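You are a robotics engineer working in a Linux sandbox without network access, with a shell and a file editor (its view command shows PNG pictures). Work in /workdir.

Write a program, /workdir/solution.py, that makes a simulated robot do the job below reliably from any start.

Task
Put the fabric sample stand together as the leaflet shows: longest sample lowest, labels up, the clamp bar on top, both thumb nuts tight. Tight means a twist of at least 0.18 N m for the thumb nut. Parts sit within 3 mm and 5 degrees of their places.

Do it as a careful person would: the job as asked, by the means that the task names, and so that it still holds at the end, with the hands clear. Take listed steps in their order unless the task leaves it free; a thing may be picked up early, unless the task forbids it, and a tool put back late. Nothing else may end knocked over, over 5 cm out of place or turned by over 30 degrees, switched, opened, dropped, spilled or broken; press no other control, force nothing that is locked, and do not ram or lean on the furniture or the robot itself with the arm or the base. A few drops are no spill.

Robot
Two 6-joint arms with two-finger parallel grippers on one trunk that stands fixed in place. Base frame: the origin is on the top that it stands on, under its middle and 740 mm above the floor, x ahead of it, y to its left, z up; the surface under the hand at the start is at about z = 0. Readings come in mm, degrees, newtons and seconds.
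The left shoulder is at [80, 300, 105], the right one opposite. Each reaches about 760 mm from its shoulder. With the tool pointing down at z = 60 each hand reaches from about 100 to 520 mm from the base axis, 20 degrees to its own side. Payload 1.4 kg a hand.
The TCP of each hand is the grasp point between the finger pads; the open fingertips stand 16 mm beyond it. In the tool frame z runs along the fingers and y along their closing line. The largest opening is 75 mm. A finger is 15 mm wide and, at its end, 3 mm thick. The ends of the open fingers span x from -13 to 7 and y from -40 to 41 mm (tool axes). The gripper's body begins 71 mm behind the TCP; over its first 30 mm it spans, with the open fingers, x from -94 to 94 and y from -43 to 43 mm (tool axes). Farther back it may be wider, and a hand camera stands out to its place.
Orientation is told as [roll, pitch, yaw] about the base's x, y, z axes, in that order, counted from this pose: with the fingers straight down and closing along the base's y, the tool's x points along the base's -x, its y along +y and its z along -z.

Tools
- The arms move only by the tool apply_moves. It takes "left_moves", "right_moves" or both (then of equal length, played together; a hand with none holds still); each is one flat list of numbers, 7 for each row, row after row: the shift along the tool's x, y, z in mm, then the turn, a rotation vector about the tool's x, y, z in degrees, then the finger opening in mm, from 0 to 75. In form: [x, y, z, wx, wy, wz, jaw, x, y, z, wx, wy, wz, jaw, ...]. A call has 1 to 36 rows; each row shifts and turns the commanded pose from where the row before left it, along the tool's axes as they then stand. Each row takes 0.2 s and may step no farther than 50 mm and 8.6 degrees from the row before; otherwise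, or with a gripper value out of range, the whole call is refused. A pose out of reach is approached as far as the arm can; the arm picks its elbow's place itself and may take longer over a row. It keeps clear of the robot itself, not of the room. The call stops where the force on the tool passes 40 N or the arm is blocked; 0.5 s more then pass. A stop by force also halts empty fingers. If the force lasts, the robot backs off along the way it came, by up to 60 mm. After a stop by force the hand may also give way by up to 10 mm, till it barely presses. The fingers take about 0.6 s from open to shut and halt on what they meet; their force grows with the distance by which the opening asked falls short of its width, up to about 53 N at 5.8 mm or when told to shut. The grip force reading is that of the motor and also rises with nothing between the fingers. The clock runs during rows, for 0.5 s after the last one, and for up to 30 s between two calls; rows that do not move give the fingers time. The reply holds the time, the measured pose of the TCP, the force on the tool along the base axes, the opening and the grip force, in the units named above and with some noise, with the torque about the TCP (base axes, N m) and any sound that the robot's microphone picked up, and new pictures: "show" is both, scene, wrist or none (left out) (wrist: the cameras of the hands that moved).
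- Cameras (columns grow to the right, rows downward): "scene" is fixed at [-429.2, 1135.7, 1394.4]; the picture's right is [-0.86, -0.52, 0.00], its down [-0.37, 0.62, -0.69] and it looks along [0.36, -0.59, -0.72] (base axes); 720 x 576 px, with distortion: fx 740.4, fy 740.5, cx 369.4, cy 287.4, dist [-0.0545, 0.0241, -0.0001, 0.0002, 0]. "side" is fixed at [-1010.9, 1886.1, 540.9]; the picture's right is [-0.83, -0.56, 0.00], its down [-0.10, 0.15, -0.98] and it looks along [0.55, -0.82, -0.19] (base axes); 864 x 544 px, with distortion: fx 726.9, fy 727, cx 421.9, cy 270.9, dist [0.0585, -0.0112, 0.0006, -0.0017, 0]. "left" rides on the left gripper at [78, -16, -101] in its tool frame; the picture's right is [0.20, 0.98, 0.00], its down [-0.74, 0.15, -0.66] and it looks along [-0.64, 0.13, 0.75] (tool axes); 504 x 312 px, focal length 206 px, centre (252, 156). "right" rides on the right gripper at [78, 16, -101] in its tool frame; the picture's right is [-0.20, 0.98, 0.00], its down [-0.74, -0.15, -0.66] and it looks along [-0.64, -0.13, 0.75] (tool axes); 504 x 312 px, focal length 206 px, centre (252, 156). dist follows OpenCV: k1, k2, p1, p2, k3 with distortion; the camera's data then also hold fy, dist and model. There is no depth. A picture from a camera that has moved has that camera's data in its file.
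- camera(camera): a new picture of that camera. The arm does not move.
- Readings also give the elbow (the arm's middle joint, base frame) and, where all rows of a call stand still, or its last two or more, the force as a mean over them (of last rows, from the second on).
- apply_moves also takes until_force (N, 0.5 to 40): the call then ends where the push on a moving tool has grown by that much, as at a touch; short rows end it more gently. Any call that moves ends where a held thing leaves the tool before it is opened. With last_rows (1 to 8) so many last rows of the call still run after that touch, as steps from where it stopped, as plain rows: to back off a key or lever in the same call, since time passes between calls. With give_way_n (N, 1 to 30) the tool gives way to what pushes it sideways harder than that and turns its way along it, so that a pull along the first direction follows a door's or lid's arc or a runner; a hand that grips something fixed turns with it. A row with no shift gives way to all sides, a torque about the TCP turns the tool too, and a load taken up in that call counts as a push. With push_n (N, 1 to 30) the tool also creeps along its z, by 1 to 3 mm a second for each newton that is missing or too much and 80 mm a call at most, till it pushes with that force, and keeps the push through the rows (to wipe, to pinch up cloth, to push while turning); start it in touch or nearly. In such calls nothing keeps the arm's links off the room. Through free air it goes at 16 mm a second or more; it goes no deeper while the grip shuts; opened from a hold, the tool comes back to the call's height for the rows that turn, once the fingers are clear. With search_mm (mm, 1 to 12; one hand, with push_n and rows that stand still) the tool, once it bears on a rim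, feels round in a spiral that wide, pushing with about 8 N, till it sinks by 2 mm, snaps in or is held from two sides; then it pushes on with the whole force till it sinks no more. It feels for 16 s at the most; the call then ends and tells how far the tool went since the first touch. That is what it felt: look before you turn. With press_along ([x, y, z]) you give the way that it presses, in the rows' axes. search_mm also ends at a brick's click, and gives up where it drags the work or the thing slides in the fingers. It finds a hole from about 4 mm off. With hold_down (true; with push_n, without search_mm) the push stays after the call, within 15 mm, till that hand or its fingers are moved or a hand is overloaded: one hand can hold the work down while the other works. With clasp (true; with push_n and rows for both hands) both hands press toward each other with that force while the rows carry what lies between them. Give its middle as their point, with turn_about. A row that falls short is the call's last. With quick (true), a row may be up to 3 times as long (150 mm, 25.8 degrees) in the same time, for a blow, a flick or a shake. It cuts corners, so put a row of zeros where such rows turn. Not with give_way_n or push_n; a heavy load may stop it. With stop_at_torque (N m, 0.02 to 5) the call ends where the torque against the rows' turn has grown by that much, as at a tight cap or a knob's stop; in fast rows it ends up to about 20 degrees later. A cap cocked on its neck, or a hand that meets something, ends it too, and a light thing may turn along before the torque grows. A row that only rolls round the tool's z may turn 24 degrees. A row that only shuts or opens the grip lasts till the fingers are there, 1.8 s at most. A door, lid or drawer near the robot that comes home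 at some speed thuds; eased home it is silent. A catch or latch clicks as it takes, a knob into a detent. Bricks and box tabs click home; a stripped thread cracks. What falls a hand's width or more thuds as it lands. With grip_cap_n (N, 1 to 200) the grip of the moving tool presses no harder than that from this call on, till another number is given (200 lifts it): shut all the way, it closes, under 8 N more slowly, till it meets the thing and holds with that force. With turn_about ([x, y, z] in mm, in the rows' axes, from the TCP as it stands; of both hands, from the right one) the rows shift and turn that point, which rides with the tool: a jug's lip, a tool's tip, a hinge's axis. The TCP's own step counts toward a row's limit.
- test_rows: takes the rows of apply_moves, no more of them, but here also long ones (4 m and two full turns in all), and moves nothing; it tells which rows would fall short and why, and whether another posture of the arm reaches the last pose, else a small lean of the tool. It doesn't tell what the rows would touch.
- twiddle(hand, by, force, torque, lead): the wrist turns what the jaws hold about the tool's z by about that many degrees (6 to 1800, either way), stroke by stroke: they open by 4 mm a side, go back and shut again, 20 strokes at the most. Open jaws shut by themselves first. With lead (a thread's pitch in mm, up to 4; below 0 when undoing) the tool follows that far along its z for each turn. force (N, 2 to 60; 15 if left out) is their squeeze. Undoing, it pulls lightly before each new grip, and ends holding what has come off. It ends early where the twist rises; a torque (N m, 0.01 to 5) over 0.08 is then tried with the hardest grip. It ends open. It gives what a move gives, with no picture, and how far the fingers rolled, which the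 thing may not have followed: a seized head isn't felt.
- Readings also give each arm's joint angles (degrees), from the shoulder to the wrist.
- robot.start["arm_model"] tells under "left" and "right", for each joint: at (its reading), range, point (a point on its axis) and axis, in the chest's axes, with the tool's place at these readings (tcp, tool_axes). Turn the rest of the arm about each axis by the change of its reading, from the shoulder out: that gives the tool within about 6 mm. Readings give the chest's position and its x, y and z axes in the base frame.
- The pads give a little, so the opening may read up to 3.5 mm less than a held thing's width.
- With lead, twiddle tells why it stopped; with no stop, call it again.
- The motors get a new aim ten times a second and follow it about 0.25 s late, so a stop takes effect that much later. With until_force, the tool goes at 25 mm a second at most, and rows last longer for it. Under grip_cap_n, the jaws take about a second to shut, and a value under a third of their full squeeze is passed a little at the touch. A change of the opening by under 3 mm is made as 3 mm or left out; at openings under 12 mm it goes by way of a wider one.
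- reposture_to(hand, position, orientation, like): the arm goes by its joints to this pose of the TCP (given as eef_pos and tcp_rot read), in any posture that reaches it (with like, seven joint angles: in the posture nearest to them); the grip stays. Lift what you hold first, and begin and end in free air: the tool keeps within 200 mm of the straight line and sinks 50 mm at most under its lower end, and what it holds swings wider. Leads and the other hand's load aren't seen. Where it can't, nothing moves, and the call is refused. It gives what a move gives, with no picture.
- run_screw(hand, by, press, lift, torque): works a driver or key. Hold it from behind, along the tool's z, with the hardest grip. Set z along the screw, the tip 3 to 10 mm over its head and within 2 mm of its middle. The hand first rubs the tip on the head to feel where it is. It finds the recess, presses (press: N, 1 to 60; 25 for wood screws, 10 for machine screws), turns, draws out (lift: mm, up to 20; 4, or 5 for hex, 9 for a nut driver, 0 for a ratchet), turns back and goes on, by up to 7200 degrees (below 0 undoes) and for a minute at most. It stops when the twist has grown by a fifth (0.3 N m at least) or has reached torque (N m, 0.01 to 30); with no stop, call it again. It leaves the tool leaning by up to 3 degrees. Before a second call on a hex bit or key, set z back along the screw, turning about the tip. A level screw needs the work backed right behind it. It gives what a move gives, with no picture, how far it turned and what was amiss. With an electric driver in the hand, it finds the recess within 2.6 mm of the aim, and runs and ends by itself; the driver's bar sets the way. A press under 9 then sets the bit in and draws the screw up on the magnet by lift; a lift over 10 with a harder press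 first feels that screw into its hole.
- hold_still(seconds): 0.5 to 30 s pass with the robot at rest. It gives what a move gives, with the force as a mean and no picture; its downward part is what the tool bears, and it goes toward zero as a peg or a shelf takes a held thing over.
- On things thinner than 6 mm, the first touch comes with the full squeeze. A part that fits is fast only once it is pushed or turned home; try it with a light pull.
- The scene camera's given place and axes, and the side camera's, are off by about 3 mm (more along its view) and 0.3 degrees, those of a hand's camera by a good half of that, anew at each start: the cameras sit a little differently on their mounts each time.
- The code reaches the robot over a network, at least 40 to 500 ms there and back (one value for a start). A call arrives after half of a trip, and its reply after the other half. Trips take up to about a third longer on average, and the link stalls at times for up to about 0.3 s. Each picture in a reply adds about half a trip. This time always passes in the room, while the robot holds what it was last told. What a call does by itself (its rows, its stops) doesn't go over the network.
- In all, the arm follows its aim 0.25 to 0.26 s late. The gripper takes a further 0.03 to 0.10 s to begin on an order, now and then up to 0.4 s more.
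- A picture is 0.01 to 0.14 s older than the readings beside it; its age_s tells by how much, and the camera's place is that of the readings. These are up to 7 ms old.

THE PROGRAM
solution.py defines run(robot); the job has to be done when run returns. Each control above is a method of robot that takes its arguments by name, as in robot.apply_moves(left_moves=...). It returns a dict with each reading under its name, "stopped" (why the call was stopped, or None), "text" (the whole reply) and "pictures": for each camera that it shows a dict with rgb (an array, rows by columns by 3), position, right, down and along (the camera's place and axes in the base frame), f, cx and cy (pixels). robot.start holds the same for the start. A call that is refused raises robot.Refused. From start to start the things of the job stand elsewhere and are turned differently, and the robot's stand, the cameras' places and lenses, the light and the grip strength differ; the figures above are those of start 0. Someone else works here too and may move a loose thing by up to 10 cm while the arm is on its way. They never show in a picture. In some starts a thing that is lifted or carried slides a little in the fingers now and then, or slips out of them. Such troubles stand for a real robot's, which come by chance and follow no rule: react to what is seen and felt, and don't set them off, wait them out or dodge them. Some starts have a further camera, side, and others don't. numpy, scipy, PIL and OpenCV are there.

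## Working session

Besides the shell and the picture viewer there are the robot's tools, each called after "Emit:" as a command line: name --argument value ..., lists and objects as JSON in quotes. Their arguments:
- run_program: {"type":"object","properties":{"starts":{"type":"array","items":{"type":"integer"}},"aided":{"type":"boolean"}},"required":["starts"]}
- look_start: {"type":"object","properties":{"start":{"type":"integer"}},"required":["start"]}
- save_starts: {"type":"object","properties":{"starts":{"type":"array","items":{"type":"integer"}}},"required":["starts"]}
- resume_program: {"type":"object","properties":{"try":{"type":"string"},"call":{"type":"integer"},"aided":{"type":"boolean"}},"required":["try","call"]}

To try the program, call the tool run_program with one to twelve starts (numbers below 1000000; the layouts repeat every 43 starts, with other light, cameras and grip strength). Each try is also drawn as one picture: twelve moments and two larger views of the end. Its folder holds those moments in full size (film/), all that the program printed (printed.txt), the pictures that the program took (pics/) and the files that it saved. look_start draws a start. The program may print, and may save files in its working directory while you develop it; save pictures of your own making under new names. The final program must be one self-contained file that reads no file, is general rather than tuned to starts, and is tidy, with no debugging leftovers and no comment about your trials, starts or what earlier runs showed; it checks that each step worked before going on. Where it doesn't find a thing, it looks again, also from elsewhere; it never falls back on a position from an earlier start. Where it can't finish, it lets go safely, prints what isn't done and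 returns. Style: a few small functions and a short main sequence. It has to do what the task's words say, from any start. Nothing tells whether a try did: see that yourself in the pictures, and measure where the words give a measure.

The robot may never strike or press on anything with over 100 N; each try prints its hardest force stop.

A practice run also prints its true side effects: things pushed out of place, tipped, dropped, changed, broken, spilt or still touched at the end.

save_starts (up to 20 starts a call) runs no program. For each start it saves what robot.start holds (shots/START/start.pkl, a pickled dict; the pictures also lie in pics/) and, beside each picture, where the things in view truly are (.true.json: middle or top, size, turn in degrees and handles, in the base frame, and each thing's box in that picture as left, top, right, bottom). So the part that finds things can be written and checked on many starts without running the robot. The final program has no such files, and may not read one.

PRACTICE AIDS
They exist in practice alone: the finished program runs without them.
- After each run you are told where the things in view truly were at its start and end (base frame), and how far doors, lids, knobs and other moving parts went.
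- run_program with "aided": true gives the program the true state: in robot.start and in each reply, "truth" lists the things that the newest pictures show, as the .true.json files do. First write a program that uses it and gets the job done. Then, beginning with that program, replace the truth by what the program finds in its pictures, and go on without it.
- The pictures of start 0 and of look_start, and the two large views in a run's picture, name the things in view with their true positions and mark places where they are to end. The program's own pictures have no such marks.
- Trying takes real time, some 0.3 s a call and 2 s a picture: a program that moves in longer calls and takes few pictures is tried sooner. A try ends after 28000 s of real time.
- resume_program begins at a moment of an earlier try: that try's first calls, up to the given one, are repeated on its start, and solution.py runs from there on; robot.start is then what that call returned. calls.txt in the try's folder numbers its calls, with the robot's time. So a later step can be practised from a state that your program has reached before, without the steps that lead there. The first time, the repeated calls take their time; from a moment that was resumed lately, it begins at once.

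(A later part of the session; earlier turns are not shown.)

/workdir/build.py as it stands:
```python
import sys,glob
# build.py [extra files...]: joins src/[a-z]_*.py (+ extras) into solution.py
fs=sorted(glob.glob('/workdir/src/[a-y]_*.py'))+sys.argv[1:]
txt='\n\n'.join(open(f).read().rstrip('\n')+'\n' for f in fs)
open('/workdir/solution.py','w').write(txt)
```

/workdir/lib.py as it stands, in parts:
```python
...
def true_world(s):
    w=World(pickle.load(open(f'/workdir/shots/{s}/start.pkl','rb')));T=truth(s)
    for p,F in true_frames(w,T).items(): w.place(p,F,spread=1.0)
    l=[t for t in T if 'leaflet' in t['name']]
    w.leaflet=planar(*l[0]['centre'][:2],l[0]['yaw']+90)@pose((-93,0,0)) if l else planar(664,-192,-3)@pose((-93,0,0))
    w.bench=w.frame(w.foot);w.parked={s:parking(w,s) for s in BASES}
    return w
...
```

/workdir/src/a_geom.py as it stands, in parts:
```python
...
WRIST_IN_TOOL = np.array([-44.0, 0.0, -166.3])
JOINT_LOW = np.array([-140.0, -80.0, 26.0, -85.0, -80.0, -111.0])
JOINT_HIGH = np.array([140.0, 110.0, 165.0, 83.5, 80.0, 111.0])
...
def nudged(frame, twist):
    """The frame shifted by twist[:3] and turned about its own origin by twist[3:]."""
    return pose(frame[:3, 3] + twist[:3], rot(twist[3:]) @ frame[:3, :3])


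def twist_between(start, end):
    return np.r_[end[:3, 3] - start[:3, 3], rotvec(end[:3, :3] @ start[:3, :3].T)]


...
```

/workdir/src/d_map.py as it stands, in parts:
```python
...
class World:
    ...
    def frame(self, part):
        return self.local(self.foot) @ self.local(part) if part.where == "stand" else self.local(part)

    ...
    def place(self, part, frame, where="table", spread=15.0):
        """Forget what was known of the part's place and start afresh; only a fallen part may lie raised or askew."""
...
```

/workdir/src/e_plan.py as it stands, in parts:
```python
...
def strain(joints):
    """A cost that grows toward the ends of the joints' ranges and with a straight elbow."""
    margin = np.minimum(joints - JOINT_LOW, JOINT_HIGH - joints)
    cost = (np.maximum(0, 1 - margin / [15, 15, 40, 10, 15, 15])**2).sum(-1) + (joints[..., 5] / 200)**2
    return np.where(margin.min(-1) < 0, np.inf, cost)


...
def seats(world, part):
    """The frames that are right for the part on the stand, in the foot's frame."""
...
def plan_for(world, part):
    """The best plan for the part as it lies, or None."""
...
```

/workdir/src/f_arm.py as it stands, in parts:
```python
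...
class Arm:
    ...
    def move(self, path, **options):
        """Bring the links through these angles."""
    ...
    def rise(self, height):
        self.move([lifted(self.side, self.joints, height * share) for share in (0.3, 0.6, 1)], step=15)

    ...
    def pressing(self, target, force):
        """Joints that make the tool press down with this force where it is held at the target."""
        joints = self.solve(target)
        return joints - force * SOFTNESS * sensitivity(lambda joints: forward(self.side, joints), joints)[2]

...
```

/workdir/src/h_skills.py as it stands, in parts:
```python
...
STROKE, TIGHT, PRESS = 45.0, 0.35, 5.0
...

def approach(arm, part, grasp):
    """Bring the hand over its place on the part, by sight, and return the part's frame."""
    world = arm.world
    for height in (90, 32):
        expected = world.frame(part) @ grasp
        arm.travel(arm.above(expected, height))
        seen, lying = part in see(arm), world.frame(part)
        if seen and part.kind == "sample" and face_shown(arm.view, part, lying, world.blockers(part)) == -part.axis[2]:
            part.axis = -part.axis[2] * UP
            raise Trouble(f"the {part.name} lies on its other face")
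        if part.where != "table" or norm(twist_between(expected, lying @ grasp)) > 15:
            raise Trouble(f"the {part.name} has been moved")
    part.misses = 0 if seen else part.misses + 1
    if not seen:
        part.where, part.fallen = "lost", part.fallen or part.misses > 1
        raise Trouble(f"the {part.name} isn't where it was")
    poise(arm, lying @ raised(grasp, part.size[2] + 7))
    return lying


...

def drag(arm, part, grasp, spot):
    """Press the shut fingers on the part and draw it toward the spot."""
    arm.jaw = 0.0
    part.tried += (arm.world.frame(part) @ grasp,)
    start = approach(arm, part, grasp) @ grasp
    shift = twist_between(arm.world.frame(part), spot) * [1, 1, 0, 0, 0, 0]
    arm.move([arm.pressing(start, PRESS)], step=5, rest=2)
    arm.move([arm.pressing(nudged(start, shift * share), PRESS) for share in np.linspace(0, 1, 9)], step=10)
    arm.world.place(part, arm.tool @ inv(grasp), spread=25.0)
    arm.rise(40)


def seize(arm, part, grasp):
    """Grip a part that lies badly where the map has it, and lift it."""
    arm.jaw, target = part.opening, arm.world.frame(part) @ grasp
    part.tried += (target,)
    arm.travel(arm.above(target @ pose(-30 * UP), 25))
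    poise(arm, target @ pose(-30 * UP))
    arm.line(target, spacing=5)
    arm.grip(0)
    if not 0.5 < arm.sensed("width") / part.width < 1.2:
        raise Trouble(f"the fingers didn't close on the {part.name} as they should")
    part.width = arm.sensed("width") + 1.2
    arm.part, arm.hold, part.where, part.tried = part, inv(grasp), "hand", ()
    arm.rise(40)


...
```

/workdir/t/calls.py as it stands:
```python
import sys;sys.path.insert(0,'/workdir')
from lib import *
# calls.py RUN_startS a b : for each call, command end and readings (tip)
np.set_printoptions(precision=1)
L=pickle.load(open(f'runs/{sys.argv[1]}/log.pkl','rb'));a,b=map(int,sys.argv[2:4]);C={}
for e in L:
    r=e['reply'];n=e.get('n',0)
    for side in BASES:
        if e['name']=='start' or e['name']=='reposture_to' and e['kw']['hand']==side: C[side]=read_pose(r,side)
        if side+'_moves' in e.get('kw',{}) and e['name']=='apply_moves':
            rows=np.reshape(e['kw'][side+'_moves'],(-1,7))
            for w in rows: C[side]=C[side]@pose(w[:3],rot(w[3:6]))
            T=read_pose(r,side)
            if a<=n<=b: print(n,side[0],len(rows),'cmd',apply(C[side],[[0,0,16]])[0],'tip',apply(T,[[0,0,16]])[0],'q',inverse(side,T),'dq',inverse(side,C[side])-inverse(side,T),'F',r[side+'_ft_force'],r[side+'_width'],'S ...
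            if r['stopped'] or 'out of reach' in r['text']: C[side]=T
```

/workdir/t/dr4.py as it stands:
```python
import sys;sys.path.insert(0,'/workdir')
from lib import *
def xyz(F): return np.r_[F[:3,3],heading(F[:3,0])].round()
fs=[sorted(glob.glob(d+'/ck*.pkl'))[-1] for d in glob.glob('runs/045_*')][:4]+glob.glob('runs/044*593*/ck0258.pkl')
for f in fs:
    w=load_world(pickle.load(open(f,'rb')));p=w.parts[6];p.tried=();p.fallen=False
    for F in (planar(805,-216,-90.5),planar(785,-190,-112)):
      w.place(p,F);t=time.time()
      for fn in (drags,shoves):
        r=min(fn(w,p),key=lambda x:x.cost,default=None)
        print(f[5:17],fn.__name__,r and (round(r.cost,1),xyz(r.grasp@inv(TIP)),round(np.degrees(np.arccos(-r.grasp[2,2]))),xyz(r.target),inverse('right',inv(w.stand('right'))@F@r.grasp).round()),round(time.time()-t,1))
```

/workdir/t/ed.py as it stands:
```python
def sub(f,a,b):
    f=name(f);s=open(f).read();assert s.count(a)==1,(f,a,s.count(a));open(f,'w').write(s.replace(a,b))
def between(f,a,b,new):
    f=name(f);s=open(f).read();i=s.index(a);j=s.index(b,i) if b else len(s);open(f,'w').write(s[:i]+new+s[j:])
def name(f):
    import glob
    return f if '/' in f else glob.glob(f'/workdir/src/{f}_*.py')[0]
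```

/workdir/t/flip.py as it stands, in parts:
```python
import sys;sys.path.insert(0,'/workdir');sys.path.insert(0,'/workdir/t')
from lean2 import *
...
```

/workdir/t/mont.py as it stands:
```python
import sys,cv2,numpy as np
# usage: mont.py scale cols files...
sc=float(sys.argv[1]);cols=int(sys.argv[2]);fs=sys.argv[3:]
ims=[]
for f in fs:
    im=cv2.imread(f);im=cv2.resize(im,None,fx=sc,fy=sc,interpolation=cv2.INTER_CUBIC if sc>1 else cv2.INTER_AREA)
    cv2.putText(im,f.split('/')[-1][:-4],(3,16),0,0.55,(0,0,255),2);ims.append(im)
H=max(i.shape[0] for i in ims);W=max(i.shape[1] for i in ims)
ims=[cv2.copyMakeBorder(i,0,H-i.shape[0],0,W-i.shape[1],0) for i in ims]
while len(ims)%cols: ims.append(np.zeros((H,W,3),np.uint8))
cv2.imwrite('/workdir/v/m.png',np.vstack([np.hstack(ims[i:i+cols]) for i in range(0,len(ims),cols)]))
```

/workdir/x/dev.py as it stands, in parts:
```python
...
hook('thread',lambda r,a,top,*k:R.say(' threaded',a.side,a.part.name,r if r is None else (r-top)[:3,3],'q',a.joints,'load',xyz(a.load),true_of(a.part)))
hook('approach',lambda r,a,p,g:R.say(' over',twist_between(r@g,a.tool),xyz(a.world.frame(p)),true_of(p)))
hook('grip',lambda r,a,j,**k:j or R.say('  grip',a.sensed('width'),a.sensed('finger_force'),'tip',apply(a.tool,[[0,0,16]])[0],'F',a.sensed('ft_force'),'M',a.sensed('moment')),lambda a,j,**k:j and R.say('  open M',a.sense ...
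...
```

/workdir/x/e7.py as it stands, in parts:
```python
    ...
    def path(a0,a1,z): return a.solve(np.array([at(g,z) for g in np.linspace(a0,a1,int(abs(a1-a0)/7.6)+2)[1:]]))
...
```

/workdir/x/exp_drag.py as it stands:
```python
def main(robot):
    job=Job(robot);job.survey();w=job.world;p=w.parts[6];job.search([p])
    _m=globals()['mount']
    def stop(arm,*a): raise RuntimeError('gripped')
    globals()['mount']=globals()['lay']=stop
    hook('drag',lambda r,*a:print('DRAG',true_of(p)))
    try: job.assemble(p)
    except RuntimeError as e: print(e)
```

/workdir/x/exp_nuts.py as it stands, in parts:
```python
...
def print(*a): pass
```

```bash
cd /workdir; sed -n '9,32p' runs/046_start550/dbg.txt | cut -c1-190; python3 t/calls.py 046_start550 20 30 | cut -c1-200; echo; sed -n '9,28p' runs/046_start464/dbg.txt | cut -c1-190; ls runs/046_start464/d00[23]*; python3 t/calls.py 046_start421 20 36 | cut -c1-200
```

```text
[20]   obs left dcam 2.5 1.4 teal gree red  firs seco | lost beig clam
[21]   obs scene dcam 0.1 0.0 foot navy teal gree yell red  beig grey firs | lost clam
[21] PLAN t=142 beige sample [ 802.5 -216.1   -0.   -94.6] ('drag', 'right', 20.5, array([  91.5,   -3. ,    0. , -175.9]), 54, array([ 772.4, -153.5,    0. ,  -94.6]))
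[24] STOP stopped in row 19 (right hand): the arm was blocked; the commanded pose is now the measured one right joints allow a turn about the tool's z of: [30.0, 0.0] stops so far: 1 stopped
[24] TROUBLE the right arm was stopped: stopped in row 19 (right hand): the arm was blocked; the commanded pose is now the measured one
[24]   open M [0.0, 0.03, -0.02] [-0.5, -0.4, -0.4] 0.0
[27] PLAN t=170 beige sample [ 802.5 -216.1   -0.   -94.6] ('drag', 'right', 20.5, array([91.5, -3. ,  0. ,  4.1]), 54, array([ 772.4, -153.5,    0. ,  -94.6]))
[29]   obs right dcam 13.5 2.0 beig | lost clam
[31]   obs right dcam 0.0 0.0  | lost clam
[31] TROUBLE the beige sample isn't where it was
[31]   open M [0.01, 0.02, 0.01] [2.4, -0.4, 0.1] 0.0
[36]   obs right dcam 3.3 0.6 navy yell clam | lost beig
[37]   obs scene dcam 0.0 0.0 foot navy teal gree yell red  beig grey firs | lost 
[37] PLAN t=222 beige sample [ 804.1 -216.8   -0.   -91.9] ('drag', 'right', 22.5, array([91.5, -3. ,  0. ,  1.3]), 54, array([ 771.1, -155.7,   -0. ,  -91.9]))
[39]   obs right dcam 0.0 0.0 beig? | lost 
[41]   obs right dcam 0.0 0.0  | lost 
[41] TROUBLE the beige sample isn't where it was
[41]   open M [-0.03, 0.04, -0.03] [4.3, 0.0, 0.3] 0.0
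[45]   obs scene dcam 0.0 0.0 foot navy teal gree yell red  grey clam firs | lost beig
[45] TROUBLE neither arm can get near the beige sample
[49]   obs right dcam 1.5 0.4 navy yell clam | lost beig
[50]   obs scene dcam 0.0 0.0 foot navy teal gree yell red  beig grey firs | lost 
[50] PLAN t=324 beige sample [ 759.3 -209.5   27.2  -83.7] None
[50] TROUBLE neither arm can get at the beige sample
22 l 17 cmd [285.5 384.6 122.2] tip [287.4 381.6 125.8] q [ 20.  -18.4 116.6  60.1   0.4   3.2] dq [ 0.6 -1.   1.6 -1.4  0.4  0.3] F [1.7, 0.0, 0.7] 75.0 
24 r 19 cmd [ 788.4 -297.6  101.8] tip [ 784.3 -299.1   77.1] q [ -4.7  69.1  29.1  27.    5.  -86.5] dq [ 0.  -1.7  0.5 -1.8  0.4 -1.1] F [-0.5, -0.4, -0.4] 0.0 STOP
25 r 3 cmd [ 784.3 -299.1   77.1] tip [ 788.9 -299.6   95.2] q [ -4.7  68.3  28.6  25.7   5.1 -86.5] dq [ 0.   0.8  0.5  1.4 -0.1  0. ] F [-1.8, -0.2, -0.6] 18.0 
26 r 8 cmd [ 789.9 -290.6  157.1] tip [ 792.5 -295.9  176.5] q [ -4.4  62.4  29.4  21.9   5.3 -86.9] dq [ 0.3  1.6 -1.4  2.9  0.5 -0.6] F [4.1, -1.0, 0.8] 18.0 
28 r 25 cmd [ 785.6 -303.5   98.3] tip [ 787.8 -302.9  110.4] q [ 3.9 66.9 27.9 27.6 -2.6 88.6] dq [ 0.2  0.1  1.7 -0.5 -0.9  0.5] F [-3.1, -0.4, 0.6] 0.0 
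30 r 5 cmd [ 801.9 -315.2   49.8] tip [ 801.8 -314.9   51.6] q [ 1.9 70.5 35.1 16.2  1.6 92.9] dq [-0.2 -0.3  1.  -0.9  0.6  0.5] F [2.4, -0.4, 0.1] 0.0 

[20]   obs left dcam 2.2 1.6 teal gree red  firs seco? | lost beig grey clam
[21]   obs scene dcam 0.1 0.0 foot navy teal gree yell red  beig firs seco | lost grey clam
[21] PLAN t=141 beige sample [ 803.4 -218.4   -0.   -88.5] ('drag', 'right', 20.9, array([ 91.5,  -3. ,   0. , 177.7]), 54, array([ 766.9, -159.4,   -0. ,  -88.5]))
[25]   obs right dcam 0.0 0.0 beig? | lost grey clam
[27]   obs right dcam 0.0 0.0 beig? | lost grey clam
[27] TROUBLE the beige sample isn't where it was
[27]   open M [-0.02, 0.07, 0.05] [0.1, 0.9, 1.0] 0.0
[32]   REPLACE navy sample [-17.6  -1.1 -11.2   0.3   3.2  -0.5]
[32]   obs right dcam 8.9 1.6 navy yell? clam | lost beig grey
[33]   obs scene dcam 0.1 0.0 foot navy? teal gree yell red  beig grey firs seco | lost 
[33] PLAN t=212 beige sample [ 798.1 -219.3   -0.   -84.5] ('drag', 'right', 32.1, array([ 11.1, -11. ,   8. , 179.9]), 50, array([ 678.7, -230.6,   -0. ,  -84.5]))
[35]   obs right dcam 0.0 0.0 beig? | lost 
[37]   obs right dcam 0.0 0.0 beig? | lost 
[37] TROUBLE the beige sample isn't where it was
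[37]   open M [-0.06, 0.01, 0.01] [-0.8, -0.3, 0.3] 0.0
[41]   obs scene dcam 0.1 0.0 foot navy? teal gree yell red  grey clam? firs seco | lost beig
[41] TROUBLE neither arm can get near the beige sample
[45]   obs right dcam 2.1 0.5 navy yell clam | lost beig
[46]   obs scene dcam 0.1 0.0 foot navy teal gree yell red  grey firs seco | lost beig
[48]   REPLACE yellow sample [ 9.5 -2.3 13.2  1.1 -0.6 -0.4]
runs/046_start464/d0020.jpg
runs/046_start464/d0021.jpg
runs/046_start464/d0025.jpg
runs/046_start464/d0027.jpg
runs/046_start464/d0032.jpg
runs/046_start464/d0033.jpg
runs/046_start464/d0035.jpg
runs/046_start464/d0037.jpg
22 l 18 cmd [266.3 425.  121.2] tip [266.9 422.3 121.8] q [ 30.6 -18.7 117.6  59.4   0.3   1.3] dq [ 0.5 -0.6  0.7 -0.9  0.3  0.2] F [1.3, -0.3, 1.2] 75.0 
24 r 21 cmd [ 803.8 -298.   102.4] tip [ 797.7 -293.6   79. ] q [ 4.6 70.  29.8 21.7 -2.6 89. ] dq [-0.2  0.5 -3.5 -0.1 -0.7  0.4] F [-1.8, 0.5, -0.4] 0.0 STOP
25 r 3 cmd [ 797.7 -293.6   79. ] tip [ 799.8 -293.4   79.5] q [ 4.5 70.3 29.8 20.8 -2.6 88.9] dq [ 0.  -0.3  0.   0.9 -0.   0.1] F [1.6, 0.2, -0.4] 18.0 
26 r 6 cmd [ 798.4 -289.9  135.1] tip [ 802.  -291.3  142. ] q [ 4.9 66.4 28.3 20.6 -3.2 89.2] dq [ 0.2  0.4 -0.9  2.5 -0.4  0.5] F [2.4, 0.7, 0.2] 18.0 
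28 r 25 cmd [ 793.6 -306.2   88.2] tip [ 792.5 -304.6   92.4] q [ -4.9  69.4  27.5  25.    4.5 -86.3] dq [-0.2  1.6 -2.3  1.1  0.5 -0.6] F [-2.5, 0.4, -1.3] 0.0 
30 r 5 cmd [ 794.6 -302.    33.3] tip [ 790.8 -303.3   27.1] q [ -4.7  73.8  30.1  22.2   4.  -87. ] dq [ 0.3  1.8 -4.6  2.2 -0.7  0.1] F [0.8, 0.1, -0.3] 0.0 STOP
31 r 3 cmd [ 790.8 -303.3   27.1] tip [ 792.2 -303.6   30.1] q [ -4.7  74.3  28.7  22.8   4.1 -87.1] dq [ 0.  -0.5  1.4 -0.6 -0.1  0.1] F [1.8, -0.9, 1.8] 17.9 
32 r 7 cmd [ 794.9 -300.2   85.4] tip [ 779.6 -300.2   38. ] q [ -4.4  70.9  31.1  26.8   3.4 -87.1] dq [ 0.2  0.1 -5.8 -0.7 -0.3 -0.7] F [-15.5, 2.0, -3.3] 18.0 
34 r 29 cmd [ 803.3 -300.3   79.6] tip [ 799.  -301.    90.2] q [ 4.  69.4 29.4 21.6 -2.5 88.9] dq [ 0.2  5.5 -9.1  4.2 -0.5  0.3] F [-10.8, -1.4, -1.5] 0.0 
36 r 5 cmd [ 809.1 -310.4   32.1] tip [ 806.1 -309.8   49.1] q [ 2.4 73.5 29.7 18.4  1.  91.8] dq [-0.3  4.9 -7.   3.3  0.9  0.4] F [-12.5, 0.0, 0.0] 0.0 
```

```bash
cd /workdir; python3 t/mont.py 0.6 3 runs/046_start464/d0025.jpg runs/046_start464/d0027.jpg runs/046_start464/d0037.jpg runs/046_start550/d0029.jpg runs/046_start550/d0031.jpg runs/046_start550/d0039.jpg
```

```text
(no output)
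```

View /workdir/v/m.png

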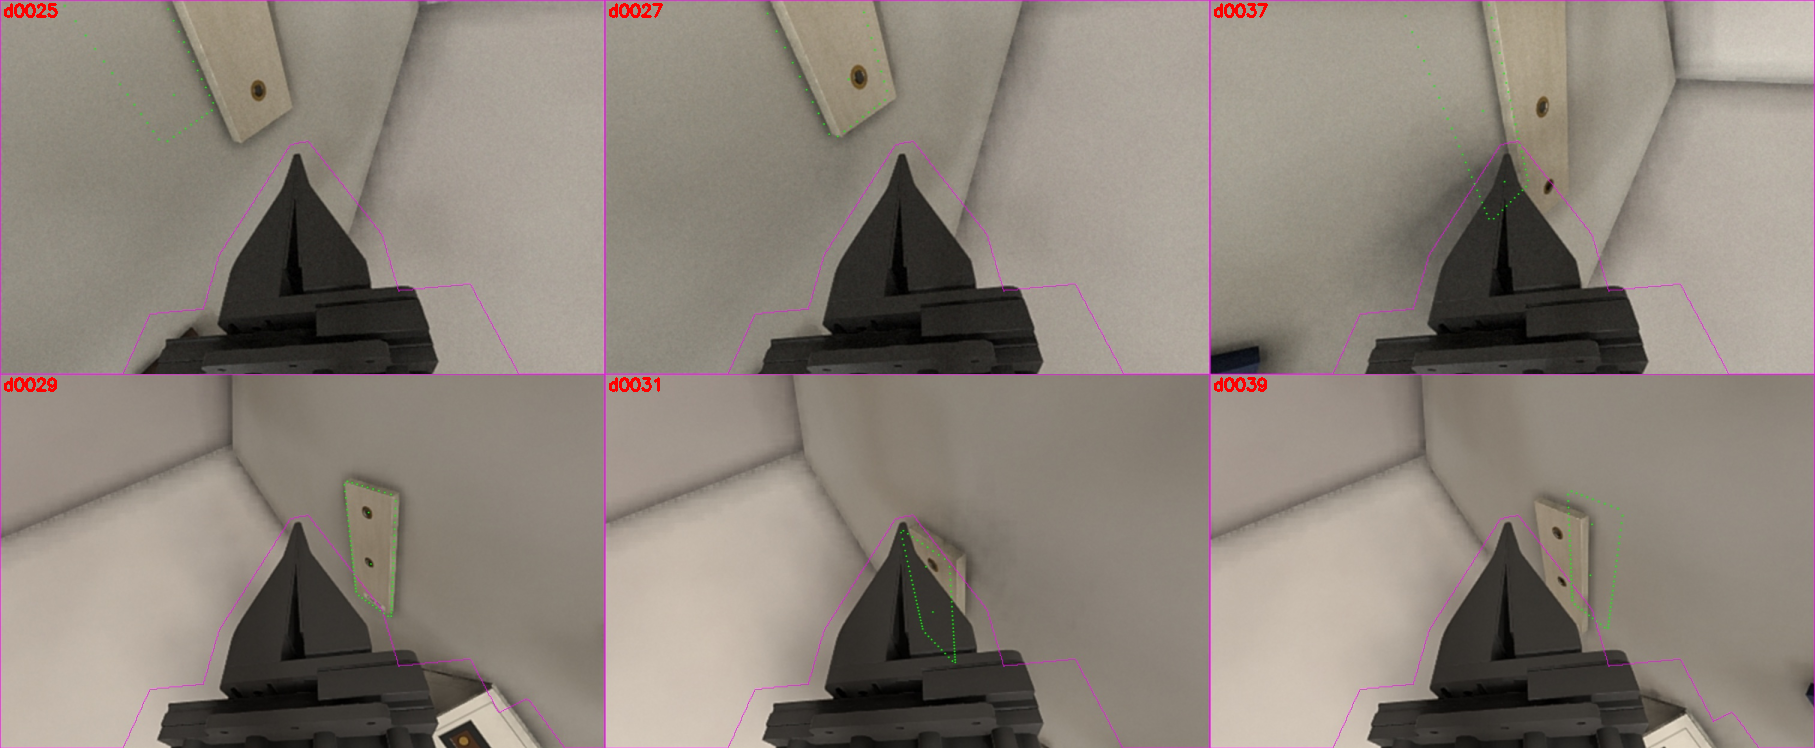

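```bash
cd /workdir; export OMP_NUM_THREADS=1 OPENBLAS_NUM_THREADS=1
cat > /tmp/e.py <<'E'
import sys;sys.path.insert(0,'/workdir/t')
from ed import *
sub('a','[-140.0, -80.0, 26.0,','[-140.0, -80.0, 34.0,')
sub('e','[15, 15, 40, 10, 15, 15]','[15, 15, 31, 10, 15, 15]')
sub('h','''def approach(arm, part, grasp):
    """Bring the hand over its place on the part, by sight, and return the part's frame."""''','''def approach(arm, part, grasp, may_hide=False):
    """Bring the hand over its place on the part, by sight unless it may hide the part; return the part's frame."""''')
sub('h','''    part.misses = 0 if seen else part.misses + 1
    if not seen:
''','''    part.misses = 0 if seen or may_hide else part.misses + 1
    if part.misses:
''')
between('h','def drag(arm','def seize(','''def drag(arm, part, grasp, spot):
    """Press the shut fingers on the part, or beside it, and draw it toward the spot; it may not follow a flat hand."""
    part.tried += (arm.world.frame(part) @ grasp,)
    arm.jaw, flat = 0.0, part.tried[-1][2, 2] > -0.7
    start = approach(arm, part, grasp, may_hide=flat) @ grasp
    shift = twist_between(arm.world.frame(part), spot) * [1, 1, 0, 0, 0, 0]
    arm.move([arm.pressing(start, PRESS)], step=5, rest=2)
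    arm.move([arm.pressing(nudged(start, shift * share), PRESS) for share in np.linspace(0, 1, 9)], step=10)
    arm.world.place(part, arm.tool @ inv(grasp), "lost" if flat else "table", 25.0)
    arm.rise(40)


''')
E
python3 /tmp/e.py; python3 t/dr4.py | cut -c1-200 | awk 'NR%4!=0'
sed -i "s/hook('approach',lambda r,a,p,g:/hook('approach',lambda r,a,p,g,**k:/" x/dev.py
sed -i 's/^def main(robot):/def main(robot):\n    robot.troubles=7/' x/exp_drag.py
python3 build.py x/dev.py x/exp_drag.py; cat > t/pl2.py <<'E'
import sys;sys.path.insert(0,'/workdir')
from lib import *
if sys.argv[1]=='old': JOINT_LOW[2]=26
for s in range(43):
    w=true_world(s);out=[];t0=time.time()
    for p in w.parts[1:]:
        o=''
        for k in range(4):
            pl=plan_for(w,p)
            if pl is None: o+='NONE';break
            o+=f'{pl.side[0]}{pl.cost:.1f}'+dict(mount='',lay='>',drag='~',turn='@')[pl.action]
            if pl.action=='mount': break
            w.place(p,pl.target)
        w.place(p,w.frame(w.foot)@seats(w,p)[0],'stand');out.append(p.name[:2]+':'+o)
    print(s,' '.join(out),round(time.time()-t0),flush=True)
E
(nohup python3 t/pl2.py new > /tmp/pl_new.txt 2>&1 &)
```

```text
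045_start292 drags (np.float64(32.2), array([  33.,  -11.,    8., -176.]), 54, array([ 685., -224.,    0.,  -90.]), array([ -0.,  68.,  45.,  13.,   3., -88.])) 2.0
045_start292 shoves (np.float64(21.1), array([91., -3.,  0., -0.]), 54, array([ 771., -156.,    0.,  -90.]), array([ 4., 72., 40., 15., -4., 87.])) 2.2
045_start292 drags (np.float64(18.3), array([  55.,  -11.,    8., -153.]), 42, array([ 704., -228.,    0., -112.]), array([  1.,  65.,  41.,  31.,   3., -87.])) 2.7
045_start421 drags (np.float64(32.1), array([  33.,  -11.,    8., -176.]), 54, array([ 685., -224.,    0.,  -90.]), array([ -0.,  67.,  47.,  12.,   3., -87.])) 2.7
045_start421 shoves (np.float64(20.9), array([91., -3.,  0., -0.]), 54, array([ 771., -156.,    0.,  -90.]), array([ 4., 70., 43., 13., -4., 87.])) 2.9
045_start421 drags (np.float64(18.1), array([  55.,  -11.,    8., -153.]), 42, array([ 704., -228.,    0., -112.]), array([  1.,  64.,  44.,  30.,   3., -87.])) 2.4
045_start507 drags (np.float64(32.0), array([  55.,  -11.,    8., -177.]), 54, array([ 685., -221.,    0.,  -90.]), array([ -2.,  67.,  47.,  12.,   3., -87.])) 2.4
045_start507 shoves (np.float64(21.0), array([91., -3.,  0., -0.]), 54, array([ 771., -156.,    0.,  -90.]), array([ 4., 71., 42., 14., -4., 88.])) 2.6
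045_start507 drags (np.float64(18.2), array([  55.,  -11.,    8., -153.]), 42, array([ 704., -228.,    0., -112.]), array([  1.,  65.,  43.,  31.,   3., -87.])) 2.3
045_start335 drags (np.float64(32.0), array([  55.,  -11.,    8., -177.]), 54, array([ 685., -221.,    0.,  -90.]), array([ -2.,  68.,  46.,  12.,   3., -87.])) 2.0
045_start335 shoves (np.float64(21.1), array([91., -3.,  0., -0.]), 54, array([ 771., -156.,    0.,  -90.]), array([ 4., 72., 40., 14., -4., 87.])) 2.2
045_start335 drags (np.float64(18.2), array([  55.,  -11.,    8., -153.]), 42, array([ 704., -228.,    0., -112.]), array([  1.,  66.,  42.,  30.,   3., -87.])) 2.3
044_start593 drags (np.float64(27.1), array([  55.,  -11.,    8., -177.]), 54, array([ 500., -341.,    0.,  -90.]), array([ -2.,  67.,  48.,  12.,   3., -87.])) 2.9
044_start593 shoves (np.float64(20.9), array([91., -3.,  0., -0.]), 54, array([ 771., -156.,    0.,  -90.]), array([ 4., 71., 43., 13., -4., 87.])) 3.1
044_start593 drags (np.float64(12.8), array([  55.,  -11.,    8., -153.]), 42, array([ 513., -318.,    0., -112.]), array([  1.,  65.,  44.,  30.,   3., -87.])) 3.9
```

Emit:
run_program --starts '[593,550,507,464,421,378,335,292]' --aided true

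```text
start 593: the program ran to its end; ended at 718 s after 276 calls; force stops 0; side effects: none; picture: runs/047_start593/film.png
truly, at the start (base frame, mm): fabric sample middle [543.0, -311.0, 4.0], turned -45.0 degrees; fabric sample middle [214.0, -127.0, 4.0], turned 138.0 degrees; fabric sample middle [141.0, 204.0, 4.0], turned 143.0 degrees; fabric sample middle [513.0, -209.0, 4.0], turned -50.0 degrees; fabric sample middle [221.0, 53.0, 4.0], turned -73.0 degrees; fabric sample middle [805.0, -216.0, 4.0], turned 179.0 degrees; fabric sample middle [296.0, -477.0, 4.0], turned 45.0 degrees; clamp bar middle [661.0, -429.0, 5.0], turned 172.0 degrees; thumb nut middle [95.0, -51.0, 9.0], turned 113.0 degrees; thumb nut middle [329.0, 16.0, 9.0], turned 79.0 degrees; sample stand leaflet middle [586.0, 71.0, 133.0], turned -42.0 degrees; sample stand foot middle [385.0, -152.0, 49.0], turned -45.0 degrees
truly, at the end (base frame, mm): fabric sample middle [543.0, -311.0, 4.0], turned -45.0 degrees; fabric sample middle [214.0, -127.0, 4.0], turned 138.0 degrees; fabric sample middle [141.0, 204.0, 4.0], turned 143.0 degrees; fabric sample middle [513.0, -209.0, 4.0], turned -50.0 degrees; fabric sample middle [221.0, 53.0, 4.0], turned -73.0 degrees; fabric sample middle [738.0, -180.0, 4.0], turned 5.0 degrees; fabric sample middle [296.0, -477.0, 4.0], turned 45.0 degrees; clamp bar middle [661.0, -429.0, 5.0], turned 172.0 degrees; thumb nut middle [95.0, -51.0, 9.0], turned 113.0 degrees; thumb nut middle [329.0, 16.0, 9.0], turned 79.0 degrees; sample stand leaflet middle [586.0, 71.0, 133.0], turned -42.0 degrees; sample stand foot middle [385.0, -152.0, 49.0], turned -45.0 degrees; model trunk middle [-103.0, 491.0, 16.0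], turned -45.0 degrees; model fireplace wall middle [-126.0, 616.0, 58.0], turned -45.0 degrees
DRAG [([784.0, -173.0, 4.0], 175.0, 0)]
DRAG [([784.0, -173.0, 4.0], 175.0, 0)]
the beige sample isn't where it was
DRAG [([796.0, -170.0, 4.0], 177.0, 0)]
the beige sample has been moved
the beige sample has been moved
DRAG [([791.0, -172.0, 4.0], 175.0, 0)]
DRAG [([791.0, -172.0, 4.0], 175.0, 0)]
the beige sample isn't where it was
DRAG [([800.0, -169.0, 4.0], 179.0, 0)]
the beige sample has been moved
DRAG [([773.0, -187.0, 4.0], 168.0, 0)]
DRAG [([738.0, -180.0, 4.0], 5.0, 180)]
the beige sample isn't where it was
the beige sample lies on its other face
Traceback (most recent call last):
  File "solution.py", line 2126, in run
    try: main(R)
         ~~~~^^^
  File "solution.py", line 2152, in main
    try: job.assemble(p)
         ~~~~~~~~~~~~^^^
  File "solution.py", line 2039, in assemble
    raise Trouble(f"the {part.name} can't be fitted")
<run_path>.Trouble: the beige sample can't be fitted

start 550: the program ran to its end; ended at 695 s after 265 calls; force stops 1, the hardest at 40 N; side effects: none; picture: runs/047_start550/film.png
truly, at the start (base frame, mm): fabric sample middle [543.0, -311.0, 4.0], turned -45.0 degrees; fabric sample middle [214.0, -127.0, 4.0], turned 138.0 degrees; fabric sample middle [141.0, 204.0, 4.0], turned 143.0 degrees; fabric sample middle [513.0, -209.0, 4.0], turned -50.0 degrees; fabric sample middle [221.0, 53.0, 4.0], turned -73.0 degrees; fabric sample middle [805.0, -216.0, 4.0], turned 179.0 degrees; fabric sample middle [296.0, -477.0, 4.0], turned 45.0 degrees; clamp bar middle [661.0, -429.0, 5.0], turned 172.0 degrees; thumb nut middle [95.0, -51.0, 9.0], turned 113.0 degrees; thumb nut middle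 [329.0, 16.0, 9.0], turned 79.0 degrees; sample stand leaflet middle [586.0, 71.0, 133.0], turned -42.0 degrees; sample stand foot middle [385.0, -152.0, 49.0], turned -45.0 degrees
truly, at the end (base frame, mm): fabric sample middle [541.0, -312.0, 4.0], turned -45.0 degrees; fabric sample middle [214.0, -127.0, 4.0], turned 138.0 degrees; fabric sample middle [141.0, 204.0, 4.0], turned 143.0 degrees; fabric sample middle [513.0, -209.0, 4.0], turned -50.0 degrees; fabric sample middle [221.0, 53.0, 4.0], turned -73.0 degrees; fabric sample middle [713.0, -217.0, 4.0], turned 152.0 degrees; fabric sample middle [296.0, -477.0, 4.0], turned 45.0 degrees; clamp bar middle [661.0, -429.0, 5.0], turned 172.0 degrees; thumb nut middle [95.0, -51.0, 9.0], turned 113.0 degrees; thumb nut middle [329.0, 16.0, 9.0], turned 79.0 degrees; sample stand foot middle [385.0, -152.0, 49.0], turned -45.0 degrees; sample stand leaflet middle [586.0, 72.0, 133.0], turned -42.0 degrees; model trunk middle [-103.0, 491.0, 16.0], turned -45.0 degrees
DRAG [([800.0, -190.0, 4.0], 168.0, 0)]
DRAG [([802.0, -189.0, 4.0], 169.0, 0)]
the beige sample isn't where it was
DRAG [([803.0, -184.0, 4.0], 168.0, 0)]
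DRAG [([806.0, -175.0, 4.0], 165.0, 0)]
DRAG [([812.0, -162.0, 4.0], 160.0, 0)]
DRAG [([817.0, -149.0, 4.0], 156.0, 0)]
DRAG [([806.0, -154.0, 4.0], 155.0, 0)]
the beige sample has been moved
the right arm was stopped: stopped in row 5 (right hand): the force on the tool passed its limit at 40 N (the readings are from after the stop); the commanded pose is now the measured one
the beige sample isn't where it was
DRAG [([814.0, -153.0, 4.0], 157.0, 0)]
DRAG [([790.0, -169.0, 4.0], 150.0, 0)]
DRAG [([723.0, -201.0, 4.0], 151.0, 0)]
DRAG [([765.0, -199.0, 4.0], 151.0, 0)]
DRAG [([713.0, -217.0, 4.0], 152.0, 0)]
Traceback (most recent call last):
  File "solution.py", line 2126, in run
    try: main(R)
         ~~~~^^^
  File "solution.py", line 2152, in main
    try: job.assemble(p)
         ~~~~~~~~~~~~^^^
  File "solution.py", line 2039, in assemble
    raise Trouble(f"the {part.name} can't be fitted")
<run_path>.Trouble: the beige sample can't be fitted

start 507: the program ran to its end; ended at 274 s after 106 calls; force stops 0; side effects: none; picture: runs/047_start507/film.png
truly, at the start (base frame, mm): fabric sample middle [543.0, -311.0, 4.0], turned -45.0 degrees; fabric sample middle [214.0, -127.0, 4.0], turned 138.0 degrees; fabric sample middle [141.0, 204.0, 4.0], turned 143.0 degrees; fabric sample middle [513.0, -209.0, 4.0], turned -50.0 degrees; fabric sample middle [221.0, 53.0, 4.0], turned -73.0 degrees; fabric sample middle [805.0, -216.0, 4.0], turned 179.0 degrees; fabric sample middle [296.0, -477.0, 4.0], turned 45.0 degrees; clamp bar middle [661.0, -429.0, 5.0], turned 172.0 degrees; thumb nut middle [95.0, -51.0, 9.0], turned 113.0 degrees; thumb nut middle [329.0, 16.0, 9.0], turned 79.0 degrees; sample stand leaflet middle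 [586.0, 71.0, 133.0], turned -42.0 degrees; sample stand foot middle [385.0, -152.0, 49.0], turned -45.0 degrees
truly, at the end (base frame, mm): fabric sample middle [543.0, -311.0, 4.0], turned -45.0 degrees; fabric sample middle [214.0, -127.0, 4.0], turned 138.0 degrees; fabric sample middle [141.0, 204.0, 4.0], turned 143.0 degrees; fabric sample middle [513.0, -209.0, 4.0], turned -50.0 degrees; fabric sample middle [221.0, 53.0, 4.0], turned -73.0 degrees; fabric sample middle [789.0, -176.0, 4.0], turned 179.0 degrees; fabric sample middle [296.0, -477.0, 4.0], turned 45.0 degrees; clamp bar middle [661.0, -429.0, 5.0], turned 172.0 degrees; thumb nut middle [95.0, -51.0, 9.0], turned 113.0 degrees; thumb nut middle [329.0, 16.0, 9.0], turned 79.0 degrees; sample stand foot middle [385.0, -152.0, 49.0], turned -45.0 degrees; sample stand leaflet middle [586.0, 71.0, 133.0], turned -42.0 degrees; model trunk middle [-103.0, 491.0, 16.0], turned -45.0 degrees
DRAG [([787.0, -177.0, 4.0], 177.0, 0)]
DRAG [([789.0, -176.0, 4.0], 179.0, 0)]
the beige sample isn't where it was
the beige sample isn't where it was
neither arm can get near the beige sample
neither arm can get at the beige sample
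neither arm can get near the beige sample
neither arm can get at the beige sample
neither arm can get near the beige sample
neither arm can get at the beige sample
dev limit

start 464: the program ran to its end; ended at 369 s after 137 calls; force stops 0; side effects: samples beige is still touched; picture: runs/047_start464/film.png
truly, at the start (base frame, mm): fabric sample middle [543.0, -311.0, 4.0], turned -45.0 degrees; fabric sample middle [214.0, -127.0, 4.0], turned 138.0 degrees; fabric sample middle [141.0, 204.0, 4.0], turned 143.0 degrees; fabric sample middle [513.0, -209.0, 4.0], turned -50.0 degrees; fabric sample middle [221.0, 53.0, 4.0], turned -73.0 degrees; fabric sample middle [805.0, -216.0, 4.0], turned 179.0 degrees; fabric sample middle [296.0, -477.0, 4.0], turned 45.0 degrees; clamp bar middle [661.0, -429.0, 5.0], turned 172.0 degrees; thumb nut middle [95.0, -51.0, 9.0], turned 113.0 degrees; thumb nut middle [329.0, 16.0, 9.0], turned 79.0 degrees; sample stand leaflet middle [586.0, 71.0, 133.0], turned -42.0 degrees; sample stand foot middle [385.0, -152.0, 49.0], turned -45.0 degrees
truly, at the end (base frame, mm): fabric sample middle [543.0, -311.0, 4.0], turned -45.0 degrees; fabric sample middle [214.0, -127.0, 4.0], turned 138.0 degrees; fabric sample middle [141.0, 204.0, 4.0], turned 143.0 degrees; fabric sample middle [513.0, -209.0, 4.0], turned -50.0 degrees; fabric sample middle [221.0, 53.0, 4.0], turned -73.0 degrees; fabric sample middle [649.0, -304.0, 48.0], turned 139.0 degrees; fabric sample middle [296.0, -477.0, 4.0], turned 45.0 degrees; clamp bar middle [661.0, -429.0, 5.0], turned 172.0 degrees; thumb nut middle [95.0, -51.0, 9.0], turned 113.0 degrees; thumb nut middle [329.0, 16.0, 9.0], turned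 79.0 degrees; sample stand foot middle [385.0, -152.0, 49.0], turned -45.0 degrees; model trunk middle [-103.0, 491.0, 16.0], turned -45.0 degrees; sample stand leaflet middle [586.0, 71.0, 133.0], turned -42.0 degrees
DRAG [([806.0, -207.0, 4.0], 176.0, 0)]
DRAG [([814.0, -192.0, 4.0], 159.0, 0)]
DRAG [([817.0, -186.0, 4.0], 157.0, 0)]
DRAG [([822.0, -176.0, 4.0], 153.0, 0)]
DRAG [([708.0, -243.0, 4.0], 140.0, 0)]
DRAG [([758.0, -241.0, 4.0], 139.0, 0)]
DRAG [([688.0, -263.0, 4.0], 140.0, 0)]
DRAG [([729.0, -266.0, 4.0], 140.0, 0)]
DRAG [([680.0, -280.0, 4.0], 140.0, 0)]
DRAG [([725.0, -282.0, 4.0], 139.0, 0)]
DRAG [([648.0, -305.0, 4.0], 139.0, 0)]
gripped

start 421: the program ran to its end; ended at 469 s after 173 calls; force stops 0; side effects: none; picture: runs/047_start421/film.png
truly, at the start (base frame, mm): fabric sample middle [543.0, -311.0, 4.0], turned -45.0 degrees; fabric sample middle [214.0, -127.0, 4.0], turned 138.0 degrees; fabric sample middle [141.0, 204.0, 4.0], turned 143.0 degrees; fabric sample middle [513.0, -209.0, 4.0], turned -50.0 degrees; fabric sample middle [221.0, 53.0, 4.0], turned -73.0 degrees; fabric sample middle [805.0, -216.0, 4.0], turned 179.0 degrees; fabric sample middle [296.0, -477.0, 4.0], turned 45.0 degrees; clamp bar middle [661.0, -429.0, 5.0], turned 172.0 degrees; thumb nut middle [95.0, -51.0, 9.0], turned 113.0 degrees; thumb nut middle [329.0, 16.0, 9.0], turned 79.0 degrees; sample stand leaflet middle [586.0, 71.0, 133.0], turned -42.0 degrees; sample stand foot middle [385.0, -152.0, 49.0], turned -45.0 degrees
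truly, at the end (base frame, mm): fabric sample middle [543.0, -311.0, 4.0], turned -45.0 degrees; fabric sample middle [214.0, -127.0, 4.0], turned 138.0 degrees; fabric sample middle [141.0, 204.0, 4.0], turned 143.0 degrees; fabric sample middle [513.0, -209.0, 4.0], turned -50.0 degrees; fabric sample middle [221.0, 53.0, 4.0], turned -73.0 degrees; fabric sample middle [727.0, -275.0, 4.0], turned 146.0 degrees; fabric sample middle [296.0, -477.0, 4.0], turned 45.0 degrees; clamp bar middle [656.0, -423.0, 5.0], turned -179.0 degrees; thumb nut middle [95.0, -51.0, 9.0], turned 113.0 degrees; thumb nut middle [329.0, 16.0, 9.0], turned 79.0 degrees; sample stand foot middle [385.0, -152.0, 49.0], turned -45.0 degrees; sample stand leaflet middle [586.0, 71.0, 133.0], turned -42.0 degrees
DRAG [([811.0, -212.0, 4.0], 179.0, 0)]
DRAG [([815.0, -183.0, 4.0], 167.0, 0)]
DRAG [([816.0, -180.0, 4.0], 166.0, 0)]
DRAG [([820.0, -170.0, 4.0], 162.0, 0)]
DRAG [([823.0, -160.0, 4.0], 159.0, 0)]
DRAG [([710.0, -226.0, 4.0], 147.0, 0)]
DRAG [([760.0, -223.0, 4.0], 146.0, 0)]
the right arm was stopped: stopped in row 5 (right hand): the arm was blocked (hand on something outside); the commanded pose is now the measured one
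DRAG [([693.0, -250.0, 4.0], 146.0, 0)]
DRAG [([739.0, -249.0, 4.0], 146.0, 0)]
DRAG [([690.0, -264.0, 4.0], 147.0, 0)]
DRAG [([735.0, -264.0, 4.0], 146.0, 0)]
DRAG [([686.0, -277.0, 4.0], 146.0, 0)]
DRAG [([731.0, -269.0, 4.0], 146.0, 0)]
DRAG [([684.0, -280.0, 4.0], 147.0, 0)]
DRAG [([727.0, -275.0, 4.0], 146.0, 0)]
Traceback (most recent call last):
  File "solution.py", line 2126, in run
    try: main(R)
         ~~~~^^^
  File "solution.py", line 2152, in main
    try: job.assemble(p)
         ~~~~~~~~~~~~^^^
  File "solution.py", line 2039, in assemble
    raise Trouble(f"the {part.name} can't be fitted")
<run_path>.Trouble: the beige sample can't be fitted

start 378: the program ran to its end; ended at 347 s after 132 calls; force stops 0; side effects: samples beige is still touched; picture: runs/047_start378/film.png
truly, at the start (base frame, mm): fabric sample middle [543.0, -311.0, 4.0], turned -45.0 degrees; fabric sample middle [214.0, -127.0, 4.0], turned 138.0 degrees; fabric sample middle [141.0, 204.0, 4.0], turned 143.0 degrees; fabric sample middle [513.0, -209.0, 4.0], turned -50.0 degrees; fabric sample middle [221.0, 53.0, 4.0], turned -73.0 degrees; fabric sample middle [805.0, -216.0, 4.0], turned 179.0 degrees; fabric sample middle [296.0, -477.0, 4.0], turned 45.0 degrees; clamp bar middle [661.0, -429.0, 5.0], turned 172.0 degrees; thumb nut middle [95.0, -51.0, 9.0], turned 113.0 degrees; thumb nut middle [329.0, 16.0, 9.0], turned 79.0 degrees; sample stand leaflet middle [586.0, 71.0, 133.0], turned -42.0 degrees; sample stand foot middle [385.0, -152.0, 49.0], turned -45.0 degrees
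truly, at the end (base frame, mm): fabric sample middle [543.0, -311.0, 4.0], turned -45.0 degrees; fabric sample middle [214.0, -127.0, 4.0], turned 138.0 degrees; fabric sample middle [141.0, 204.0, 4.0], turned 143.0 degrees; fabric sample middle [513.0, -209.0, 4.0], turned -50.0 degrees; fabric sample middle [221.0, 53.0, 4.0], turned -73.0 degrees; fabric sample middle [682.0, -268.0, 46.0], turned 136.0 degrees; fabric sample middle [296.0, -477.0, 4.0], turned 45.0 degrees; clamp bar middle [661.0, -429.0, 5.0], turned 172.0 degrees; thumb nut middle [95.0, -51.0, 9.0], turned 113.0 degrees; thumb nut middle [329.0, 16.0, 9.0], turned 79.0 degrees; sample stand foot middle [385.0, -152.0, 49.0], turned -45.0 degrees; sample stand leaflet middle [586.0, 71.0, 133.0], turned -42.0 degrees; model trunk middle [-103.0, 491.0, 16.0], turned -45.0 degrees
DRAG [([818.0, -201.0, 4.0], 163.0, 0)]
DRAG [([821.0, -194.0, 4.0], 160.0, 0)]
DRAG [([826.0, -183.0, 4.0], 155.0, 0)]
DRAG [([835.0, -167.0, 4.0], 149.0, 0)]
DRAG [([807.0, -185.0, 4.0], 147.0, 0)]
DRAG [([820.0, -182.0, 4.0], 147.0, 0)]
the beige sample isn't where it was
DRAG [([707.0, -243.0, 4.0], 135.0, 0)]
DRAG [([757.0, -243.0, 4.0], 135.0, 0)]
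DRAG [([683.0, -269.0, 4.0], 136.0, 0)]
gripped

start 335: the program ran to its end; ended at 467 s after 171 calls; force stops 0; side effects: none; picture: runs/047_start335/film.png
truly, at the start (base frame, mm): fabric sample middle [543.0, -311.0, 4.0], turned -45.0 degrees; fabric sample middle [214.0, -127.0, 4.0], turned 138.0 degrees; fabric sample middle [141.0, 204.0, 4.0], turned 143.0 degrees; fabric sample middle [513.0, -209.0, 4.0], turned -50.0 degrees; fabric sample middle [221.0, 53.0, 4.0], turned -73.0 degrees; fabric sample middle [805.0, -216.0, 4.0], turned 179.0 degrees; fabric sample middle [296.0, -477.0, 4.0], turned 45.0 degrees; clamp bar middle [661.0, -429.0, 5.0], turned 172.0 degrees; thumb nut middle [95.0, -51.0, 9.0], turned 113.0 degrees; thumb nut middle [329.0, 16.0, 9.0], turned 79.0 degrees; sample stand leaflet middle [586.0, 71.0, 133.0], turned -42.0 degrees; sample stand foot middle [385.0, -152.0, 49.0], turned -45.0 degrees
truly, at the end (base frame, mm): fabric sample middle [541.0, -312.0, 4.0], turned -45.0 degrees; fabric sample middle [214.0, -127.0, 4.0], turned 138.0 degrees; fabric sample middle [141.0, 204.0, 4.0], turned 143.0 degrees; fabric sample middle [513.0, -209.0, 4.0], turned -50.0 degrees; fabric sample middle [221.0, 53.0, 4.0], turned -73.0 degrees; fabric sample middle [669.0, -295.0, 4.0], turned 143.0 degrees; fabric sample middle [296.0, -477.0, 4.0], turned 45.0 degrees; clamp bar middle [661.0, -429.0, 5.0], turned 172.0 degrees; thumb nut middle [95.0, -51.0, 9.0], turned 113.0 degrees; thumb nut middle [329.0, 16.0, 9.0], turned 79.0 degrees; sample stand foot middle [385.0, -152.0, 49.0], turned -45.0 degrees; model trunk middle [-103.0, 491.0, 16.0], turned -45.0 degrees; sample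 stand leaflet middle [586.0, 71.0, 133.0], turned -42.0 degrees; model fireplace wall middle [-126.0, 616.0, 58.0], turned -45.0 degrees
DRAG [([824.0, -214.0, 4.0], 163.0, 0)]
DRAG [([829.0, -202.0, 4.0], 158.0, 0)]
DRAG [([836.0, -185.0, 4.0], 149.0, 0)]
DRAG [([836.0, -185.0, 4.0], 149.0, 0)]
DRAG [([834.0, -185.0, 4.0], 149.0, 0)]
DRAG [([779.0, -216.0, 4.0], 143.0, 0)]
DRAG [([703.0, -243.0, 4.0], 143.0, 0)]
DRAG [([749.0, -244.0, 4.0], 142.0, 0)]
DRAG [([700.0, -259.0, 4.0], 143.0, 0)]
DRAG [([689.0, -264.0, 4.0], 142.0, 0)]
DRAG [([731.0, -264.0, 4.0], 142.0, 0)]
DRAG [([679.0, -279.0, 4.0], 143.0, 0)]
DRAG [([724.0, -278.0, 4.0], 142.0, 0)]
DRAG [([678.0, -293.0, 4.0], 143.0, 0)]
DRAG [([718.0, -284.0, 4.0], 143.0, 0)]
DRAG [([669.0, -295.0, 4.0], 143.0, 0)]
Traceback (most recent call last):
  File "solution.py", line 2126, in run
    try: main(R)
         ~~~~^^^
  File "solution.py", line 2152, in main
    try: job.assemble(p)
         ~~~~~~~~~~~~^^^
  File "solution.py", line 2039, in assemble
    raise Trouble(f"the {part.name} can't be fitted")
<run_path>.Trouble: the beige sample can't be fitted

start 292: the program ran to its end; ended at 431 s after 162 calls; force stops 0; side effects: none; picture: runs/047_start292/film.png
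truly, at the start (base frame, mm): fabric sample middle [543.0, -311.0, 4.0], turned -45.0 degrees; fabric sample middle [214.0, -127.0, 4.0], turned 138.0 degrees; fabric sample middle [141.0, 204.0, 4.0], turned 143.0 degrees; fabric sample middle [513.0, -209.0, 4.0], turned -50.0 degrees; fabric sample middle [221.0, 53.0, 4.0], turned -73.0 degrees; fabric sample middle [805.0, -216.0, 4.0], turned 179.0 degrees; fabric sample middle [296.0, -477.0, 4.0], turned 45.0 degrees; clamp bar middle [661.0, -429.0, 5.0], turned 172.0 degrees; thumb nut middle [95.0, -51.0, 9.0], turned 113.0 degrees; thumb nut middle [329.0, 16.0, 9.0], turned 79.0 degrees; sample stand leaflet middle [586.0, 71.0, 133.0], turned -42.0 degrees; sample stand foot middle [385.0, -152.0, 49.0], turned -45.0 degrees
truly, at the end (base frame, mm): fabric sample middle [543.0, -311.0, 4.0], turned -45.0 degrees; fabric sample middle [214.0, -127.0, 4.0], turned 138.0 degrees; fabric sample middle [141.0, 204.0, 4.0], turned 143.0 degrees; fabric sample middle [513.0, -209.0, 4.0], turned -50.0 degrees; fabric sample middle [221.0, 53.0, 4.0], turned -73.0 degrees; fabric sample middle [702.0, -306.0, 4.0], turned -3.0 degrees; fabric sample middle [296.0, -477.0, 4.0], turned 45.0 degrees; clamp bar middle [661.0, -429.0, 5.0], turned 172.0 degrees; thumb nut middle [95.0, -51.0, 9.0], turned 113.0 degrees; thumb nut middle [329.0, 16.0, 9.0], turned 79.0 degrees; sample stand foot middle [385.0, -152.0, 49.0], turned -45.0 degrees; sample stand leaflet middle [586.0, 71.0, 133.0], turned -42.0 degrees; model trunk middle [-103.0, 491.0, 16.0], turned -45.0 degrees
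DRAG [([788.0, -174.0, 4.0], 177.0, 0)]
DRAG [([789.0, -173.0, 4.0], 178.0, 0)]
the beige sample has been moved
the right arm was stopped: stopped in row 6 (right hand): the arm was blocked (hand on something outside); the commanded pose is now the measured one
the beige sample isn't where it was
DRAG [([767.0, -182.0, 4.0], 174.0, 0)]
DRAG [([731.0, -177.0, 6.0], 1.0, 179)]
the beige sample isn't where it was
the beige sample lies on its other face
DRAG [([754.0, -193.0, 4.0], 3.0, 180)]
DRAG [([713.0, -213.0, 4.0], 1.0, 180)]
DRAG [([722.0, -238.0, 4.0], 1.0, 180)]
DRAG [([706.0, -245.0, 4.0], 2.0, 180)]
DRAG [([746.0, -246.0, 4.0], -4.0, 180)]
the beige sample isn't where it was
DRAG [([702.0, -306.0, 4.0], -3.0, 180)]
Traceback (most recent call last):
  File "solution.py", line 2126, in run
    try: main(R)
         ~~~~^^^
  File "solution.py", line 2152, in main
    try: job.assemble(p)
         ~~~~~~~~~~~~^^^
  File "solution.py", line 2039, in assemble
    raise Trouble(f"the {part.name} can't be fitted")
<run_path>.Trouble: the beige sample can't be fitted
```

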